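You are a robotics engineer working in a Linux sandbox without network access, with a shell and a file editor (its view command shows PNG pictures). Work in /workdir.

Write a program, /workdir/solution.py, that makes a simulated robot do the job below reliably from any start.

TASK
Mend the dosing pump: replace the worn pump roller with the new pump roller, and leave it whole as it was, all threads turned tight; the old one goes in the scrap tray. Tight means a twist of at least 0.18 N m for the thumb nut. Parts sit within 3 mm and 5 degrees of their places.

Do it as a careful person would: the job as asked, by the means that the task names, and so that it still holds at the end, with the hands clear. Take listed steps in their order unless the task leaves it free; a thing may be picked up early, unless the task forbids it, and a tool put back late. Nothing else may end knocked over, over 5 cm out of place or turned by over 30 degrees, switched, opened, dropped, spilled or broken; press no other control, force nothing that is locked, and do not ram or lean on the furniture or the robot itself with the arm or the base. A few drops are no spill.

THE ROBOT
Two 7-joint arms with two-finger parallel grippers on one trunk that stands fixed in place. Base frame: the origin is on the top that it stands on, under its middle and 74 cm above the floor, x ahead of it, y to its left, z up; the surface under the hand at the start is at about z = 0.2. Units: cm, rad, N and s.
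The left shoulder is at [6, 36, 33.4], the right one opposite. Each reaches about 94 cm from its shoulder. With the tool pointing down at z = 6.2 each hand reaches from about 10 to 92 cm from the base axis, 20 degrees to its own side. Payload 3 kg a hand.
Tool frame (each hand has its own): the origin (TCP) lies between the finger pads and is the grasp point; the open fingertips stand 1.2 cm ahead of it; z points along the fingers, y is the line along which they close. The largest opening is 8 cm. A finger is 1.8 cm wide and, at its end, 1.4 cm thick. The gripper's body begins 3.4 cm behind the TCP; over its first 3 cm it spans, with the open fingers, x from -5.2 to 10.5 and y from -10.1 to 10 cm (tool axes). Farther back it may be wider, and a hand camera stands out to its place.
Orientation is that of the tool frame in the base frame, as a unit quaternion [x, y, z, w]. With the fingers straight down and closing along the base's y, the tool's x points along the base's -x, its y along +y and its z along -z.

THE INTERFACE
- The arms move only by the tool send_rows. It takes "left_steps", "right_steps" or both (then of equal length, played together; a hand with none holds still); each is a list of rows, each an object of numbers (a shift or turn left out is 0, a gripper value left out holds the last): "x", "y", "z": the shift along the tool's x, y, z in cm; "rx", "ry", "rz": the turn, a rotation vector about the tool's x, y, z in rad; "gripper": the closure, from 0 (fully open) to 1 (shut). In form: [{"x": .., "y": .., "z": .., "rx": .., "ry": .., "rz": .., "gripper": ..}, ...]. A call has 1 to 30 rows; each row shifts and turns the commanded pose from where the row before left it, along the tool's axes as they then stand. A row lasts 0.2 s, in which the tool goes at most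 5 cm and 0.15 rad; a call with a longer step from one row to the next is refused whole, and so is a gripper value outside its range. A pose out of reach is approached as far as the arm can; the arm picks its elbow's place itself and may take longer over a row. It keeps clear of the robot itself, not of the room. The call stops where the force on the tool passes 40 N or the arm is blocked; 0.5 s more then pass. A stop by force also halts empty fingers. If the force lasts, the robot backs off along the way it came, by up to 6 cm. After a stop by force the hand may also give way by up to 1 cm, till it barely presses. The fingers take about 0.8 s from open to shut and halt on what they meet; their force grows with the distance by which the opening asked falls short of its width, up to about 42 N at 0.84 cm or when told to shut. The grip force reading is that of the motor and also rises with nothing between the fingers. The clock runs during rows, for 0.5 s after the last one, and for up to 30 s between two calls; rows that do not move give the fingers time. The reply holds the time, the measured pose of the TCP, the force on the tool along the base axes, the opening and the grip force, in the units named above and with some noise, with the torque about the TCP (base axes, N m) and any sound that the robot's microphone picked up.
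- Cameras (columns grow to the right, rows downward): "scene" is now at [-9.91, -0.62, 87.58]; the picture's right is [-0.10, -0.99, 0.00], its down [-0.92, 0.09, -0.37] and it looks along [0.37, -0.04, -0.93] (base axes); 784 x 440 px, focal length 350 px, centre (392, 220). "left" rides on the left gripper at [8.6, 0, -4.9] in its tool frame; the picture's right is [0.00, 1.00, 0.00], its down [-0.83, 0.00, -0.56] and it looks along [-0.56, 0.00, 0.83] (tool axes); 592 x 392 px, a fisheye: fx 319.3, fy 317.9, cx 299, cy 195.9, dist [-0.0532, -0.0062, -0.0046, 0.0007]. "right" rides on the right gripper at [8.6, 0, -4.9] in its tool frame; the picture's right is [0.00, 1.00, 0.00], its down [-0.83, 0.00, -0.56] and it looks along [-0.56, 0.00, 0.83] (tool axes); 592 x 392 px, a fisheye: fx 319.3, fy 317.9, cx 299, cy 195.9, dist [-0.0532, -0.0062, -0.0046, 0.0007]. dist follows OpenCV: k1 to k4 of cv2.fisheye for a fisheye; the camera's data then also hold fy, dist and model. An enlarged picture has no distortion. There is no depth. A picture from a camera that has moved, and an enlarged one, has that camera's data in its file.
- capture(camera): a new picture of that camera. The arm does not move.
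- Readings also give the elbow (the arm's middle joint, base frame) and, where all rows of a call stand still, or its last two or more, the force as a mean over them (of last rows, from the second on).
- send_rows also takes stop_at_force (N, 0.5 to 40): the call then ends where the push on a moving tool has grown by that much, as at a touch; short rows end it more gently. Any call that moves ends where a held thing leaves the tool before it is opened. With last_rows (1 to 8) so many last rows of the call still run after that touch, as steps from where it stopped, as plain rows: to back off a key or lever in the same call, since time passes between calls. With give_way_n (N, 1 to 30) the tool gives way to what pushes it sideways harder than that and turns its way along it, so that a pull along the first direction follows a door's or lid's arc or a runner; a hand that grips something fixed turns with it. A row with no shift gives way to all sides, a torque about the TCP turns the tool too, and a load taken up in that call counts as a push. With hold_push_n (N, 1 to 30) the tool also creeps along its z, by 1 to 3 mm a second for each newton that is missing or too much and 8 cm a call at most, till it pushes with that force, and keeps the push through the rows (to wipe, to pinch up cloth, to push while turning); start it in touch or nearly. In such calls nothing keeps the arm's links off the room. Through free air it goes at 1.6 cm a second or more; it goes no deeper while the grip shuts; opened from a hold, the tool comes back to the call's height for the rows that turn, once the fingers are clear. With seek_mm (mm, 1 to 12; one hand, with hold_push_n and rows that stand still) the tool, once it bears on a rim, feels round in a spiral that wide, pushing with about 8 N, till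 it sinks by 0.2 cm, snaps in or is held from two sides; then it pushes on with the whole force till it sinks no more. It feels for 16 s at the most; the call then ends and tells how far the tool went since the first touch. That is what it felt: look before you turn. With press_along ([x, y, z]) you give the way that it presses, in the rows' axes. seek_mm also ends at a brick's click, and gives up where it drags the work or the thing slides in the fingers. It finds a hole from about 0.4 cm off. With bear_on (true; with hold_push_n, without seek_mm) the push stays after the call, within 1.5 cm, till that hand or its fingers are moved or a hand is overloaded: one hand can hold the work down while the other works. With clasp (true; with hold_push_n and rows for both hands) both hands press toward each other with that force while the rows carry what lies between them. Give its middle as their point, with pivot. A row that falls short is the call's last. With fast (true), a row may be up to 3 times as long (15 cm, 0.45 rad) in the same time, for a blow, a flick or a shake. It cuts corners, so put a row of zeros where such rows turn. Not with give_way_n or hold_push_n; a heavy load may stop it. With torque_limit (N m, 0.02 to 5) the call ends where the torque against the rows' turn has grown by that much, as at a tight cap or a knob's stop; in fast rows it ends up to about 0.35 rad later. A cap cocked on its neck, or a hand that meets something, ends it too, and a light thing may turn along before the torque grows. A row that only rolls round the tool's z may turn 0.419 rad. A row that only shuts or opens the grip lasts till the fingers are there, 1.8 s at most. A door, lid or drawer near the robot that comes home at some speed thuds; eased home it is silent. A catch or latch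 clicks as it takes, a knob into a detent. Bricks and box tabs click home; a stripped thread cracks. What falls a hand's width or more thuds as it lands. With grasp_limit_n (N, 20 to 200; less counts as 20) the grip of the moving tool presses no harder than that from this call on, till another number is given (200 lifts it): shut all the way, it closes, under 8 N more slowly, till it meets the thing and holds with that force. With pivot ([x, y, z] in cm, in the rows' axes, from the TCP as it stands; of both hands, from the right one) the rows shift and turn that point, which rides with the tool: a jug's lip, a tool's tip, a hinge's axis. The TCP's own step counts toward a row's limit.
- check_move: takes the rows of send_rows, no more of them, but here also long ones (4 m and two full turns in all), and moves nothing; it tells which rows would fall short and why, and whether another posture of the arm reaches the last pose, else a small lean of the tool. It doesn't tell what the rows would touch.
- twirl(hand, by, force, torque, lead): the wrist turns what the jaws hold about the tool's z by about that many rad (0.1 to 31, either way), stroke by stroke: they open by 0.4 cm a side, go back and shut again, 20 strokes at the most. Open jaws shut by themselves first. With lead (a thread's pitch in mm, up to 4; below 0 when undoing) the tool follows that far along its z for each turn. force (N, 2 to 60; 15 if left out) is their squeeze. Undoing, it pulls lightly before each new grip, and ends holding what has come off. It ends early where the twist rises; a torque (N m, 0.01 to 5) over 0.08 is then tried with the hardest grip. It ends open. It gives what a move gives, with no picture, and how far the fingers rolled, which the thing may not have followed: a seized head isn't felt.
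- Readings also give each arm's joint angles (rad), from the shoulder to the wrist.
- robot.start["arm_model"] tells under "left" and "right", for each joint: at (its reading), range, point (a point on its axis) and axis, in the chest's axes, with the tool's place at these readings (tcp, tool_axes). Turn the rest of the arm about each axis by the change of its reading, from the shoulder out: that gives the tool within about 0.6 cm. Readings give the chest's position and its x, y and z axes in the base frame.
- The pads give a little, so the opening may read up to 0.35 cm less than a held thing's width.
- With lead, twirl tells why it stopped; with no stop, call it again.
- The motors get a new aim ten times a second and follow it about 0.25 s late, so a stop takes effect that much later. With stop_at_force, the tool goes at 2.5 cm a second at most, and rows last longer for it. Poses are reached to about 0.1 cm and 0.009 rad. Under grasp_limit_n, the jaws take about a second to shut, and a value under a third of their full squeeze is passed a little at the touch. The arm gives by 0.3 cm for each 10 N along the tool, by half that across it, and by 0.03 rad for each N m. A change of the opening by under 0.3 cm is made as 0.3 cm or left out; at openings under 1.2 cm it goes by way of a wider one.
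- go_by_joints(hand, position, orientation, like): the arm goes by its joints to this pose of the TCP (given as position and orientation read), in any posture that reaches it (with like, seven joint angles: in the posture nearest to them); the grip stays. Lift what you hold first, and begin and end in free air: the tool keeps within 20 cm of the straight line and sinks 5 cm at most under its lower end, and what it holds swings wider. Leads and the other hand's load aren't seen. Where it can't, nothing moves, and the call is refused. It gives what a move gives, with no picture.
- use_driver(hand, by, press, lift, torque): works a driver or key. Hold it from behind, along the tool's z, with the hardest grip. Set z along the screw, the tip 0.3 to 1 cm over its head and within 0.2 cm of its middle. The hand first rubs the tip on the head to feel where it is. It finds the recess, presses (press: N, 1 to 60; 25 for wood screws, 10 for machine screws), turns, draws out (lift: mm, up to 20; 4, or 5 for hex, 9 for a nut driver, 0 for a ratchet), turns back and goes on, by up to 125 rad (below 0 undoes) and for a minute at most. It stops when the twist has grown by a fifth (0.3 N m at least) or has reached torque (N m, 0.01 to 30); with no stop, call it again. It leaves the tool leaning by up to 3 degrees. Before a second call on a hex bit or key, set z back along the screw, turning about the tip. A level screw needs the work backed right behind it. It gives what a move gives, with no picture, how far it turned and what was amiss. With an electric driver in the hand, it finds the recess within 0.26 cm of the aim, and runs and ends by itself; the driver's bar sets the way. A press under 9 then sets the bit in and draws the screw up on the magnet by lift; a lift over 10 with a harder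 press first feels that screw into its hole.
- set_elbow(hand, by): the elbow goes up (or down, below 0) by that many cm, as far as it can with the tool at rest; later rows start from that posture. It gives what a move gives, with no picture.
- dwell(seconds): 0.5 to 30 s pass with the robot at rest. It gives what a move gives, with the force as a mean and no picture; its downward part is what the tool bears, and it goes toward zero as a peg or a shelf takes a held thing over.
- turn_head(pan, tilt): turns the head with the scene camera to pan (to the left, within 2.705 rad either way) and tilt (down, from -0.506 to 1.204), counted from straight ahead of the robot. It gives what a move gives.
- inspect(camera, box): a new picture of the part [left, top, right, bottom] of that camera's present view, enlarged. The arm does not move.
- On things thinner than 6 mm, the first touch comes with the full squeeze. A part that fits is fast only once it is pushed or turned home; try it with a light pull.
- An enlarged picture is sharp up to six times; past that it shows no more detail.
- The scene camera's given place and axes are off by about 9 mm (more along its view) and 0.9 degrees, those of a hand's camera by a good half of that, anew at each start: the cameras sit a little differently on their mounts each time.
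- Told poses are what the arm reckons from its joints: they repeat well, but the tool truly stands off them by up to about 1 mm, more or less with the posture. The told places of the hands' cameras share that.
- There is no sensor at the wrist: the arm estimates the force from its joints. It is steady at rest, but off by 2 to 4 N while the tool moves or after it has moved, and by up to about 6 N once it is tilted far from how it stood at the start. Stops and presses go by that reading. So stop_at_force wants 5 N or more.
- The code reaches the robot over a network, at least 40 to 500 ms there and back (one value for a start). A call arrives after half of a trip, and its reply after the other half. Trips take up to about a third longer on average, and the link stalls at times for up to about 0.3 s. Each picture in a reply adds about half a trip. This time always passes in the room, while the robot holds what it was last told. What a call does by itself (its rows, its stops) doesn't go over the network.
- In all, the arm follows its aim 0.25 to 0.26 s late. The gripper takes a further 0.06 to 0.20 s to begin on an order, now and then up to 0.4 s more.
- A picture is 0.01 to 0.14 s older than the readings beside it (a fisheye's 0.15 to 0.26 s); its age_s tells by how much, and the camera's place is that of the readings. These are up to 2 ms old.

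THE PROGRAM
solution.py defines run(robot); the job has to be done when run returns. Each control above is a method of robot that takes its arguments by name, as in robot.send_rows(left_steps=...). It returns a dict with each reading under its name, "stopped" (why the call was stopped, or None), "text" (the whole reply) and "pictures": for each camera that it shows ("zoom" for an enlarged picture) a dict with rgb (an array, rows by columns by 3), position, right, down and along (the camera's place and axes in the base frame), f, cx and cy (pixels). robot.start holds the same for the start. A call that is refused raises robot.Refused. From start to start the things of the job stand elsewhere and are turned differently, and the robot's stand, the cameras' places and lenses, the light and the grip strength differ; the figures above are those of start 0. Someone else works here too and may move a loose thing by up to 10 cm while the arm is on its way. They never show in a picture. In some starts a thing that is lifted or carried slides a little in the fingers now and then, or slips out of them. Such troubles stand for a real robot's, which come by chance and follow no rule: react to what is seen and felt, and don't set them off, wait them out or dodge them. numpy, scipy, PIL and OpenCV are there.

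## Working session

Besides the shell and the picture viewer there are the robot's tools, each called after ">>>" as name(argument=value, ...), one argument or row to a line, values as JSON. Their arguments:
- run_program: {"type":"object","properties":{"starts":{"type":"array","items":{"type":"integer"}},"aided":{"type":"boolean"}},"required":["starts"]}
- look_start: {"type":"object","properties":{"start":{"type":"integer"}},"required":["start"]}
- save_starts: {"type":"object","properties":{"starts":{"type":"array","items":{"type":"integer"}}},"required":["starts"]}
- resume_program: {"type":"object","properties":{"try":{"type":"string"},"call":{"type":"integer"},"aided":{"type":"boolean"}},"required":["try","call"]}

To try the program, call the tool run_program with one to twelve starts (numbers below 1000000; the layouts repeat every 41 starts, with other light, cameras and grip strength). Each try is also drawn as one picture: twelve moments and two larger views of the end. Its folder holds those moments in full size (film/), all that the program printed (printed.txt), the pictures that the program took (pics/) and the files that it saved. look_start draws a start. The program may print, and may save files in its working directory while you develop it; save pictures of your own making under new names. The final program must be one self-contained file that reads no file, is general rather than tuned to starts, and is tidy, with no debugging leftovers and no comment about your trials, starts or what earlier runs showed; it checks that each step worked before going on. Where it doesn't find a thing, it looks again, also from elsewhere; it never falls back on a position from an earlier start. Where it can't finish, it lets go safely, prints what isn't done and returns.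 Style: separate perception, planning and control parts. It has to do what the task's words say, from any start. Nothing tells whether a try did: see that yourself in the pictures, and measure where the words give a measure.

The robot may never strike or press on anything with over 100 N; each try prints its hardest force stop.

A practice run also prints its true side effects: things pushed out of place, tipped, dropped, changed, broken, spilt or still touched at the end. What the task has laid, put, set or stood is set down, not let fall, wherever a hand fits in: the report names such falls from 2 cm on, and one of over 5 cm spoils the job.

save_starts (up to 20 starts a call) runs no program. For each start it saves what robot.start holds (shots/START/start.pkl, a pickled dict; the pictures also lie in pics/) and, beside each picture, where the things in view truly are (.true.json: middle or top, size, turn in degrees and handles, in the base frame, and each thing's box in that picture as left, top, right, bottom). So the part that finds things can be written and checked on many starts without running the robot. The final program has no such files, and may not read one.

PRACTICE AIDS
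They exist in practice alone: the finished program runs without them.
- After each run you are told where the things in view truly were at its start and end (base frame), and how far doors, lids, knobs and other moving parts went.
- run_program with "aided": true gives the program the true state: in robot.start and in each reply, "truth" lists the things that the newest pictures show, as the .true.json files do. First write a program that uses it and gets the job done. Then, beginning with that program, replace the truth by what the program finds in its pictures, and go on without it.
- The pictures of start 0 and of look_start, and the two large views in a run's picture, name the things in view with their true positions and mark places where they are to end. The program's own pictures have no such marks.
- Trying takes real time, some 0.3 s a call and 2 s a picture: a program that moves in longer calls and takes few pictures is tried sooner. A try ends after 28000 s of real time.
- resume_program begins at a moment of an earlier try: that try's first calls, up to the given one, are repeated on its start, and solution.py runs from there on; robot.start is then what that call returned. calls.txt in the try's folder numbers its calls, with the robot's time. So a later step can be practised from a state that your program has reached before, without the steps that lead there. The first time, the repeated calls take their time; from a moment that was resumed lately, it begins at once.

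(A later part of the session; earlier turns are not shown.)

View /workdir/dev/a.png

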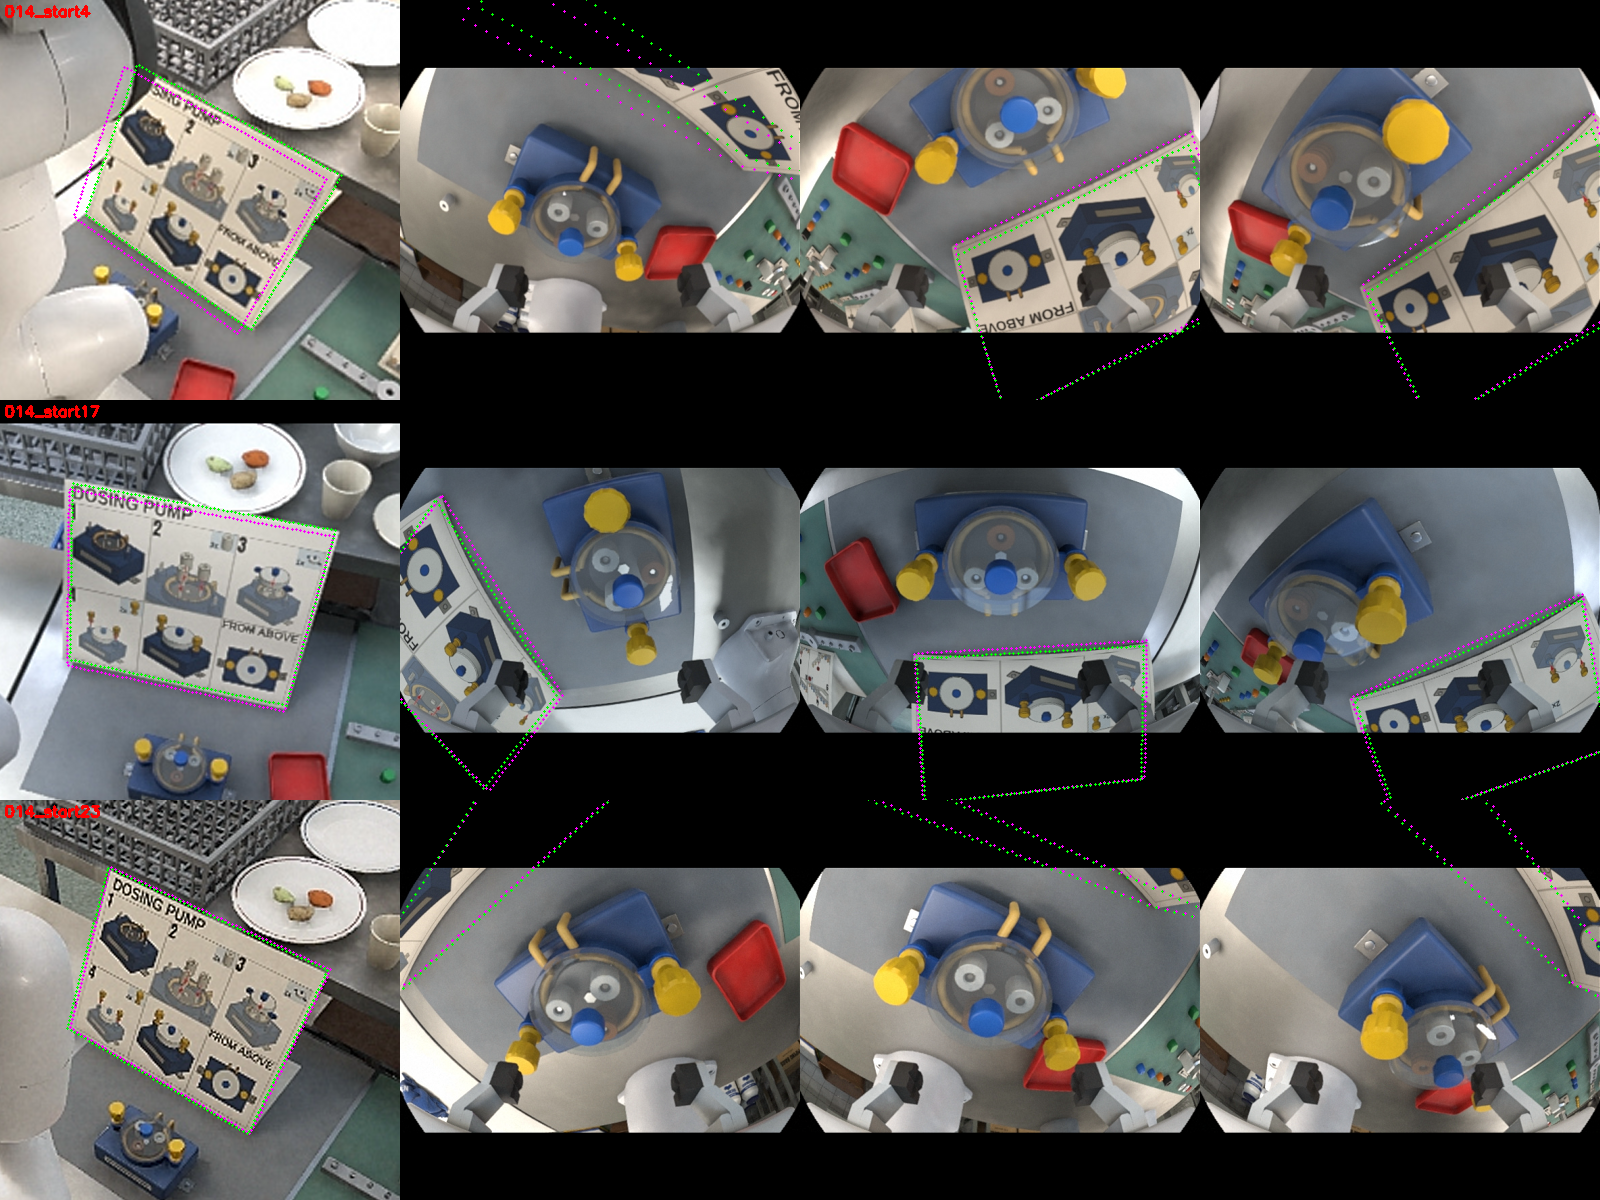

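```bash
cd /workdir && wc -l src/* && cat src/1_geometry.py src/2_models.py
```

```text
  115 src/1_geometry.py
  118 src/2_models.py
  291 src/3_perception.py
  458 src/4_planning.py
  764 src/5_control.py
 1746 total
"""Mends the dosing pump: nuts and cover off, worn roller into the scrap tray, new roller in, pump closed again.

The file has five parts: geometry, models of the things, perception, planning and control.
Lengths are in cm, angles in rad; a pose is a 4 x 4 matrix, in the base frame unless said otherwise.
"""
from contextlib import suppress
from dataclasses import dataclass, field, replace
from functools import partial
from itertools import islice, product
from typing import NamedTuple

import cv2
import numpy as np
from numpy.lib.stride_tricks import sliding_window_view
from numpy.linalg import inv, norm
from scipy.interpolate import interp1d
from scipy.spatial.distance import cdist
from scipy.spatial.transform import Rotation, Slerp

# ======================================================================================================
# Geometry
# ======================================================================================================

UP = np.array([0.0, 0.0, 1.0])


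def unit(vectors):
    return vectors / (norm(vectors, axis=-1, keepdims=True) + 1e-12)


def rotation(vectors):
    return Rotation.from_rotvec(vectors).as_matrix()


def rotation_vector(poses):
    return Rotation.from_matrix(poses[..., :3, :3]).as_rotvec()


def make_pose(position, axes=np.eye(3)):
    pose = np.zeros(np.shape(axes)[:-2] + (4, 4))
    pose[..., :3, :3], pose[..., :3, 3], pose[..., 3, 3] = axes, position, 1
    return pose


def shift(x=0.0, y=0.0, z=0.0):
    return make_pose([x, y, z])


def turn(x=0.0, y=0.0, z=0.0):
    return make_pose(0, rotation([x, y, z]))


def place_of(poses):
    return poses[..., :3, 3]


def transform(poses, points):
    """The points (n, 3) as carried by a pose, or by each of several poses."""
    return points @ np.swapaxes(poses[..., :3, :3], -1, -2) + poses[..., None, :3, 3]


def lean_of(pose):
    return np.arccos(np.clip(pose[2, 2], -1, 1))


def evenly(count, whole=2 * np.pi):
    return np.arange(count) * whole / count


def lathe(*rings, y=0.0):
    """Points on circles (height, radius) round an upright axis."""
    round_about = np.stack([np.cos(evenly(36)), np.sin(evenly(36)), np.zeros(36)], 1)
    return np.concatenate([radius * round_about + [0, y, height] for height, radius in rings])


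def rounded_rectangle(height, half_x, half_y, radius):
    corner = lathe((height, radius))
    return corner + np.sign(corner + 1e-9) * [half_x - radius, half_y - radius, 0]


def grid(half_span, step):
    """A level square of points round the origin, with x along its columns and -y along its rows."""
    line = np.arange(-round(half_span / step), round(half_span / step) + 1) * step
    x, y = np.meshgrid(line, -line)
    return np.stack([x, y, np.zeros_like(x)], -1)


class Solid(NamedTuple):
    """A box with rounded upright edges; rounded all the way, it is a cylinder."""
    pose: np.ndarray
    half: np.ndarray
    rounding: float
    wall: float                                # if less than its half width, it is hollow

    def moved(self, pose):
        return self._replace(pose=pose @ self.pose)

    def distance(self, points):
        beyond = np.abs((points - place_of(self.pose)) @ self.pose[:3, :3]) - self.half
        aside = corner_distance(beyond[..., 0] + self.rounding, beyond[..., 1] + self.rounding) - self.rounding
        return corner_distance(np.maximum(aside, -aside - self.wall), beyond[..., 2])


def corner_distance(a, b):
    return np.sqrt(np.maximum(a, 0) ** 2 + np.maximum(b, 0) ** 2) + np.minimum(np.maximum(a, b), 0)


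def box(half_x, half_y, foot, top, x=0.0, y=0.0, rounding=0.0, wall=np.inf):
    return Solid(shift(x, y, (foot + top) / 2), np.array([half_x, half_y, (top - foot) / 2]), rounding, wall)


def cylinder(radius, foot, top, x=0.0, y=0.0, wall=np.inf):
    return box(radius, radius, foot, top, x, y, radius, wall)


# ======================================================================================================
# Models of the things
# ======================================================================================================

BENCH = 0.2                                    # height of the mat that the job stands on


def hue(*shares):
    """A colour, as a function that tells how much each pixel is of it, whatever the light."""
    def likeness(rgb):
        return np.clip(1.25 - norm((rgb + 2) / (rgb + 2).sum(-1, keepdims=True) - np.float32(shares), axis=-1) / 0.2, 0, 1)
    return likeness


def lightness(rgb):
    return 1.5 * np.log(rgb.sum(-1) + 60)


def warmth(rgb):
    return 2 * np.log((rgb[..., 0] + 30) / (rgb[..., 2] + 30))


YELLOW, BLUE = hue(0.52, 0.42, 0.06), hue(0.10, 0.28, 0.62)
BROWN, RED = hue(0.52, 0.30, 0.18), hue(0.72, 0.14, 0.14)
CREAM = warmth
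PALE = lightness                               # may be lighter or darker than what lies behind it


@dataclass(eq=False)
class Shape:
    """What a thing looks like and how it is handled. Its origin is the middle of its foot."""
    pieces: list                               # (colour, points): convex bodies that make up the outline
    solids: list                               # what the robot has to keep clear of
    rests: list                                # the poses that it takes on a level top at height 0
    grain: float                               # size of a pixel when searching for it
    circles: list = field(default_factory=list)  # (colour, points, +1 on an upper / -1 on a lower face)
    sure: float = 0.52                         # the score that nothing else reaches from close by
    width: float = 0.0                         # where the fingers take it
    waist: float = 0.0                         # height of the middle of what the fingers take
    grip: float = 0.0                          # height of the TCP when it is taken from above
    reversible: bool = False                   # the same either way up

    def __post_init__(self):
        points = np.concatenate([points for _, points in self.pieces])
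        self.colours = list(dict.fromkeys(colour for colour, _ in self.pieces + [c[:2] for c in self.circles]))
        self.points = points
        self.height = np.ptp(points[:, 2])
        self.middle = (points.min(0) + points.max(0)) / 2
        self.radius = norm(points - self.middle, axis=1).max()

    def middle_at(self, pose):
        return pose[:3, :3] @ self.middle + place_of(pose)

    def top_at(self, pose):
        return np.append(self.middle_at(pose)[:2], transform(pose, self.points)[:, 2].max())


def on_bench(point):
    return np.append(point[:2], BENCH)


def round_about(point):
    """The point and six more, a hand's span away all round it."""
    return [point, *(point + lathe((0, 18))[::6])]


def turned(pose, count, whole=2 * np.pi):
    return [turn(z=angle) @ pose for angle in evenly(count, whole)]


def roller_shape(colour, sure):
    return Shape(
        pieces=[(colour, lathe((0, 0.95), (0.05, 1.0), (2.15, 1.0), (2.2, 0.95)))],
        circles=[(PALE, lathe((1.1 + side * depth, radius)), side) for side in (-1, 1)
                 for depth, radius in ((0.97, 0.31), (1.1, 0.97))],
        solids=[cylinder(1.0, 0, 2.2)],
        rests=[np.eye(4)] + turned(shift(-1.1, 0, 1.0) @ turn(y=np.pi / 2), 12, np.pi),
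        grain=0.1, sure=sure, width=2.0, waist=1.1, grip=2.4, reversible=True)


STUDS = [shift(0, 6, 7.1), shift(0, -6, 7.1)]  # the seats of the nuts and of the cover on the pump
COVER_SEAT = shift(z=6.6)
ROTOR_TOP, STUD_TOP, PIN_CIRCLE = 5.6, 8.3, 2.2
PIN = cylinder(0.25, 0, 2.1)
TRAY_FLOOR = 0.35

NEW_ROLLER, WORN_ROLLER = roller_shape(PALE, 0.68), roller_shape(BROWN, 0.5)
NUT = Shape(
    pieces=[(YELLOW, lathe((0, 0.98), (0.34, 0.98))), (YELLOW, lathe((0.34, 0.65), (1.96, 0.65))),
            (YELLOW, lathe((1.96, 1.12), (2.11, 1.275), (3.45, 1.275), (3.6, 1.11)))],
    solids=[cylinder(0.98, 0, 3.6), cylinder(1.28, 2.0, 3.6)],
    rests=[np.eye(4), shift(z=3.6) @ turn(y=np.pi)] + turned(shift(-1.8, 0, 0.97) @ turn(y=1.44), 24),
    grain=0.14, width=2.52, waist=2.8, grip=3.1)
KNOB = (BLUE, lathe((2.3, 1.09), (3.45, 1.09), (3.56, 1.04), (3.6, 0.94)))
COVER = Shape(
    pieces=[KNOB] + [(BLUE, lathe((0, 1.2), (0.5, 1.2), y=y)) for y in (-6, 6)]
    + [(BLUE, np.array(list(product((-0.8, 0.8), (4.3 * side, 6 * side), (0, 0.5))))) for side in (-1, 1)],
    solids=[cylinder(4.35, 0, 2.0), box(1.2, 7.2, 0, 0.5, rounding=1.2), cylinder(1.1, 2.0, 3.6)],
    rests=turned(np.eye(4), 30, np.pi), grain=0.25, width=2.16, waist=3.0, grip=3.45)
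PUMP = Shape(
    pieces=[(colour, transform(stud, points)) for stud in STUDS for colour, points in NUT.pieces]
    + [(BLUE, transform(COVER_SEAT, KNOB[1]))],
    solids=[box(5.0, 7.3, 0, 5.0, rounding=0.4), box(1.5, 9.8, -1, 0.7), box(1.5, 1.7, 0, 6.7, x=5.3),
            cylinder(4.35, 0, ROTOR_TOP), cylinder(4.35, 0, 6.6, wall=1.1)]
    + [cylinder(radius, 0, top, y=y) for y in (-6, 6) for radius, top in ((0.9, 6.6), (0.3, STUD_TOP))],
    rests=turned(np.eye(4), 36, np.pi), grain=0.3)
TRAY = Shape(
    pieces=[(RED, np.concatenate([rounded_rectangle(0, 4.3, 5.05, 1.0), rounded_rectangle(2.1, 4.65, 5.4, 1.2)]))],
    solids=[box(4.3, 5.05, 0, TRAY_FLOOR, rounding=1.0), box(4.65, 5.4, 0, 2.2, rounding=1.0, wall=0.5)],
    rests=turned(np.eye(4), 24, np.pi), grain=0.35)
BOARD = turn(y=0.52)                           # a leaflet is a board that leans back from its lower edge
SHEET = transform(BOARD, np.array(list(product([0], (-21, 21), (0, 30.5)))))
LEAFLET = Shape(
    pieces=[(CREAM, SHEET), (PALE, SHEET)],
    solids=[box(3.5, 21.5, 0, 31, x=3).moved(BOARD), box(5, 21.5, 0, 16, x=15)],
    rests=turned(np.eye(4), 120), grain=0.5)
```

```bash
cd /workdir && cat src/3_perception.py
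```

```text
# ======================================================================================================
# Perception
# ======================================================================================================

LEVEL = np.array([1, 1, 0, 0, 0, 0.2])         # how far a fit may shift along and turn about each axis
RESTING = np.array([1, 1, 0.1, 0.02, 0.02, 0.3])
LOOSE = np.array([1, 1, 0.15, 0.06, 0.06, 0.3])
SLID = np.array([0.15, 0.03, 0.15, 0, 0, 0.05])
SWIVELLED = np.array([0.15, 0.03, 0.15, 0.005, 0.08, 0.05])
SHIFTED = np.array([2, 2, 2, 0, 0, 0.03])
FREE = np.array([1, 1, 1, 0.3, 0.3, 0.3])
MOUNT_PLAY = np.array([0.6, 0.6, 1.0, 0.012, 0.012, 0.012, 0.012])


@dataclass
class View:
    """A picture and the camera that took it."""
    rgb: np.ndarray
    pose: np.ndarray
    focal: np.ndarray
    centre: np.ndarray
    fisheye: list = None

    @classmethod
    def of(cls, picture):
        axes = np.transpose([picture["right"], picture["down"], picture["along"]])
        return cls(np.float32(picture["rgb"]), make_pose(picture["position"], axes),
                   np.array([picture["f"], picture.get("fy", picture["f"])]),
                   np.array([picture["cx"], picture["cy"]]) - 0.5, picture.get("dist"))

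    @property
    def eye(self):
        return place_of(self.pose)

    def corrected(self, mount):
        """The view with the camera's error (shift, turn, share of focal length) taken out."""
        return replace(self, pose=self.pose @ make_pose(mount[:3], rotation(mount[3:6])),
                       focal=self.focal * (1 + mount[6]))

    def project(self, points):
        rays = (points - self.eye) @ self.pose[:3, :3]
        angle = np.minimum(np.arctan2(norm(rays[..., :2], axis=-1, keepdims=True), rays[..., 2:]), 1.5)
        radius = np.tan(angle) if self.fisheye is None else angle * np.polyval([*self.fisheye[::-1], 1], angle ** 2)
        return unit(rays[..., :2]) * radius * self.focal + self.centre

    def shows(self, points, border=0):
        pixels = self.project(points)
        return ((pixels > border) & (pixels < np.array(self.rgb.shape[1::-1]) - 1 - border)).all(-1)

    def sample(self, pixels):
        return cv2.remap(self.rgb, np.float32(pixels), None, cv2.INTER_LINEAR, borderMode=cv2.BORDER_REPLICATE)

    def from_above(self, middle, half_span, grain):
        """The picture as if the camera looked straight down, true to scale at the height of `middle`."""
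        points = middle + grid(half_span, grain)
        offset = (self.eye - points[0, 0]) / grain
        return View(self.sample(self.project(points)), make_pose(self.eye) @ turn(x=np.pi),
                    np.full(2, offset[2]), offset[:2] * [1, -1])


class Outline(NamedTuple):
    points: np.ndarray                         # in the shape's own frame
    pixels: np.ndarray
    normals: np.ndarray                        # outward, in the picture
    colours: np.ndarray                        # indices into the shape's colours


class Sighting(NamedTuple):
    score: float
    pose: np.ndarray


def outline(view, shape, pose):
    """Evenly spaced points on the edges that the shape shows at this pose."""
    eye = transform(inv(pose), view.eye[None])[0]
    facing = [(colour, points) for colour, points, side in shape.circles if side * unit(eye - points[0])[2] > 0.3]
    spacing = 1.5 * shape.grain * view.focal[0] / norm(eye - shape.middle)
    loops, hulls = [], []
    for colour, points in shape.pieces + facing:
        pixels = view.project(transform(pose, points))
        order = cv2.convexHull(np.float32(pixels), returnPoints=False)[:, 0]
        after = np.roll(order, -1)
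        sides = pixels[after] - pixels[order]
        normals = unit(sides[:, ::-1] * [1, -1])
        way = np.append(0, np.cumsum(norm(sides, axis=1) + 1e-6))
        at = np.interp(evenly(np.clip(int(way[-1] / spacing), 4, 200), way[-1]), way, np.arange(len(way)))
        side, share = at.astype(int), at[:, None] % 1
        spaced = [values[order[side]] * (1 - share) + values[after[side]] * share for values in (points, pixels)]
        loops.append((*spaced, normals[side], np.full(len(at), shape.colours.index(colour)), np.full(len(at), len(loops))))
        hulls.append((normals, (normals * pixels[order]).sum(1)))
    points, pixels, normals, colours, loop = map(np.concatenate, zip(*loops))
    keep = np.ones(len(points), bool)
    for index, (outward, offsets) in enumerate(hulls[:len(shape.pieces)]):
        outside = (pixels @ outward.T - offsets).max(1)
        apart = (loop == index) | (colours != shape.colours.index(shape.pieces[index][0]))
        keep &= np.where(loop < len(shape.pieces), apart | (outside > 0.4 * spacing), outside < -0.4 * spacing)
    return Outline(points[keep], pixels[keep], normals[keep], colours[keep])


def edge_field(rgb, colour):
    """Edges as complex numbers of size 0 to 1 that point out of the colour; for PALE the angle is doubled."""
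    smooth = cv2.GaussianBlur(colour(rgb), (0, 0), 0.9)
    slope = -(cv2.Sobel(smooth, -1, 1, 0) + 1j * cv2.Sobel(smooth, -1, 0, 1)) / 8
    size = np.abs(slope) + 1e-6
    return (slope / size) ** (2 if colour is PALE else 1) * size / np.hypot(size, 0.06)


def search(view, shape, middle, half_span, rests=None, least=0.3):
    """Rough sightings, best first, of the shape resting on a level square round `middle`."""
    middle = middle + shape.middle[2] * UP
    above = view.eye[2] - middle[2]
    if above < 1.5 * shape.height:
        return []
    tile = int(np.clip(4 * above / shape.height, 8, 60)) // 2 * 2 + 1
    border = int(2.2 * shape.radius / shape.grain) + tile
    flat = view.from_above(middle, half_span + border * shape.grain, shape.grain)
    ground = middle - shape.middle[2] * UP + grid(half_span + border * shape.grain, shape.grain)
    fields = np.stack([edge_field(flat.rgb, colour) for colour in shape.colours])
    fields = np.complex64(fields * view.shows(ground + shape.middle[2] * UP))
    windows = sliding_window_view(fields, (tile, tile), axis=(1, 2))
    powers = np.array([2 if colour is PALE else 1 for colour in shape.colours])
    to_edge = cv2.distanceTransform(np.uint8(np.abs(fields[0]) < 0.7), cv2.DIST_C, 3)
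    sightings = []
    for row, column in product(range(border + tile // 4, len(ground) - border + tile // 2, tile), repeat=2):
        if to_edge[row, column] > tile / 2 + shape.radius / shape.grain:
            continue
        for rest in rests or shape.rests:
            edges = outline(flat, shape, make_pose(ground[row, column]) @ rest)
            left, top = np.clip(np.rint(edges.pixels).astype(int) - tile // 2, 0, windows.shape[1] - 1).T
            wanted = np.complex64((edges.normals @ [1, -1j]) ** powers[edges.colours])
            scores = np.tensordot(wanted, windows[edges.colours, top, left], 1).real / len(wanted)
            down, right = np.array(np.unravel_index(scores.argmax(), scores.shape)) - tile // 2
            if scores.max() > least:
                sightings.append(Sighting(scores.max(), make_pose(ground[row + down, column + right]) @ rest))
    return best_first(sightings)


def distinct(sightings, shape, each=1):
    """The sightings, with at most `each` of them for one and the same place."""
    kept = []
    for sighting in sightings:
        middle = shape.middle_at(sighting.pose)
        if sum(norm(shape.middle_at(other.pose) - middle) < shape.radius for other in kept) < each:
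            kept.append(sighting)
            yield sighting


def find_edges(view, shape, pose, reach):
    """The outline moved onto the picture's edges within `reach` cm, and how clear each is (0 to 1)."""
    edges = outline(view, shape, pose)
    reach = max(reach * view.focal[0] / norm(view.eye - shape.middle_at(pose)), 1.0)
    steps = np.arange(-round(4 * reach) - 8, round(4 * reach) + 9) / 4
    across = edges.pixels[:, None] + steps[:, None] * edges.normals[:, None]
    along = edges.normals[:, None, ::-1] * [1, -1]
    before, middle, after = (view.sample(across + side * along) for side in (-1, 0, 1))
    profile = (before + middle + after) / 3
    change = norm(profile[:, 4:-12] - profile[:, 12:-4], axis=-1)
    straight = change ** 2 / (change ** 2 + 2 * norm((after - before)[:, 8:-8], axis=-1) ** 2 + 4)
    contrast = np.zeros_like(change)
    for index, colour in enumerate(shape.colours):
        tones = colour(profile[edges.colours == index])
        fall = tones[:, :-16] - tones[:, 16:]
        contrast[edges.colours == index] = np.clip(np.abs(fall) / 0.15 if colour is PALE else fall / 0.35, 0, 1)
    peak = np.pad((change[:, 1:-1] >= change[:, :-2]) & (change[:, 1:-1] >= change[:, 2:]), ((0, 0), (1, 1)))
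    clarity = peak * contrast * straight
    best = (clarity * np.sqrt(change) * np.exp(-0.5 * (steps[8:-8] / reach) ** 2)).argmax(1)
    each = np.arange(len(best))
    return (edges._replace(pixels=across[each, best + 8]),
            clarity[each, best] * view.shows(transform(pose, edges.points), 3))


def fit_edges(shape, arrangement, play, reach):
    """Finds the values, each of about the size in `play`, at which the shape's edges match the pictures.

    `arrangement(values)` gives pairs of a view and the shape's pose in it. Returns the values and a score.
    """
    values = np.zeros(len(play))
    for reach in np.geomspace(reach, 0.8 * shape.grain, 7):
        found = [find_edges(view, shape, pose, reach) for view, pose in arrangement(values * play)]

        def misfit(trial):
            return np.concatenate([((view.project(transform(pose, edges.points)) - edges.pixels) * edges.normals).sum(1)
                                   for (view, pose), (edges, _) in zip(arrangement(trial * play), found)])

        errors, clarity = misfit(values), np.concatenate([clarity for _, clarity in found]) + 1e-6
        slopes = np.array([(misfit(values + nudge) - errors) / 1e-3 for nudge in 1e-3 * np.eye(len(play))])
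        step = np.zeros(len(play))
        for _ in range(6):
            left = errors + step @ slopes
            usual = max(np.average(np.sqrt(np.abs(left)), weights=clarity ** 2) ** 2, 0.3)
            weighted = slopes * clarity ** 2 / (1 + (left / (1.5 * usual)) ** 2) / (4 * usual) ** 2
            step = np.linalg.solve(weighted @ slopes.T + np.eye(len(play)), -weighted @ errors - values)
        values += step
    return values * play, np.mean([match(view, shape, pose) for view, pose in arrangement(values * play)])


def match(view, shape, pose):
    """The share of the shape's edges that the picture shows right where they should be."""
    return find_edges(view, shape, pose, 0.8 * shape.grain)[1].mean()


def nudged(shape, pose, values, axes=np.eye(3)):
    about = make_pose(shape.middle_at(pose), axes)
    return about @ make_pose(values[:3], rotation(values[3:])) @ inv(about) @ pose


def refine(views, shape, pose, play, reach=None, axes=np.eye(3)):
    """Fits a roughly known pose to the views; `play` counts along and about `axes`."""
    values, score = fit_edges(shape, lambda values: product(views, [nudged(shape, pose, values, axes)]),
                              play, reach or 3 * shape.grain)
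    return Sighting(score, nudged(shape, pose, values, axes))


def fit_askew(views, shape, sightings):
    """Fits a thing that may lie any way, by refining poses scattered round the best sightings so far."""
    random = np.random.default_rng(0)
    for _ in range(120):
        sightings = best_first(sightings)[:5]
        pose = sightings[random.integers(len(sightings))].pose
        tipped = pose @ shift(z=shape.waist) @ turn(*random.normal(0, 0.3, 3)) @ shift(z=-shape.waist)
        nearer = random.normal(0, 1.2) * unit(views[0].eye - place_of(pose))
        sightings.append(refine(views, shape, make_pose(nearer) @ tipped, FREE, 6 * shape.grain))
    return best_of(sightings)


def best_first(sightings):
    return sorted(sightings, key=lambda sighting: -sighting.score)


def best_of(sightings):
    return max(sightings, key=lambda sighting: sighting.score, default=Sighting(0.0, None))


def spot(view, shape, middle, half_span, play=RESTING, rests=None, possible=bool):
    """The best sighting in one view of a thing that rests near `middle`."""
    rough = filter(possible, search(view, shape, middle, half_span, rests))
    return best_of(refine([view], shape, sighting.pose, play) for sighting in islice(distinct(rough, shape, 2), 4))


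def is_white(view, shape, pose):
    """Whether the inside of the outline is colourless and light."""
    pixels = outline(view, shape, pose).pixels
    inside = view.sample((0.75 * pixels + 0.25 * pixels.mean(0))[None])[0]
    return is_grey(inside).mean() > 0.8 and np.percentile(inside, 80) > 0.9 * min(np.median(view.rgb), 150)


def is_grey(rgb):
    return np.ptp(rgb, axis=-1) < 0.3 * rgb.max(-1) + 8


def settled(views, shape, pose, before):
    """The fitted pose made unique: upright if it nearly is, and turned as before or with its y level."""
    if shape.reversible and lean_of(pose) > np.pi / 2:
        pose = pose @ shift(z=shape.height) @ turn(y=np.pi)
    if lean_of(pose) < 0.08:
        upright = nudged(shape, pose, np.append(np.zeros(3), np.cross(pose[:3, 2], UP)))
        pose = refine(views, shape, upright, LEVEL + [0, 0, 1, 0, 0, 0]).pose
    if shape in (COVER, TRAY):
        return max(pose, pose @ turn(z=np.pi), key=lambda option: option[:3, 1] @ before[:3, 1])
    return pose @ turn(z=np.arctan2(pose[2, 1], pose[2, 0]))


def calibrate(views, shape, pose):
    """The error of a hand's camera and the true sighting, from views of a thing that rests near the pose."""
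    foot = on_bench(place_of(pose))
    system, offsets = [0.01 * np.eye(5)], [np.zeros(5)]
    for view in views:
        score, appears = best_of(spot(view, shape, foot + rise * UP, 4, SHIFTED, [make_pose(-foot) @ pose])
                                 for rise in (-1.5, 0, 1.5))
        if appears is not None:
            system.append(score ** 4 * np.hstack([-view.pose[:3, :3], np.eye(3, 2)]))
            offsets.append(score ** 4 * (shape.middle_at(appears) - shape.middle_at(pose)))
    rough = np.linalg.lstsq(np.concatenate(system), np.concatenate(offsets), rcond=None)[0]
    mount, pose = np.append(rough[:3], np.zeros(4)), shift(*rough[3:]) @ pose

    def arrangement(values):
        return [(view.corrected(mount + values[:7]), nudged(shape, pose, values[7:])) for view in views]

    values, score = fit_edges(shape, arrangement, np.append(MOUNT_PLAY, LEVEL), 0.7)
    return mount + values[:7], Sighting(score, nudged(shape, pose, values[7:]))


def bare_radius(view, points):
    """How far round each of the points on the bench the view shows it bare."""
    middle, half_span, grain = points.mean(0), np.ptp(points, axis=0).max() / 2 + 8, 0.25
    flat = view.from_above(middle, half_span, grain)
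    bare = is_grey(flat.rgb) & (np.abs(edge_field(flat.rgb, PALE)) < 0.75) & view.shows(middle + grid(half_span, grain))
    columns, rows = np.rint(flat.project(points)).astype(int).T
    return grain * cv2.distanceTransform(np.uint8(bare), cv2.DIST_L2, 3)[rows, columns]
```

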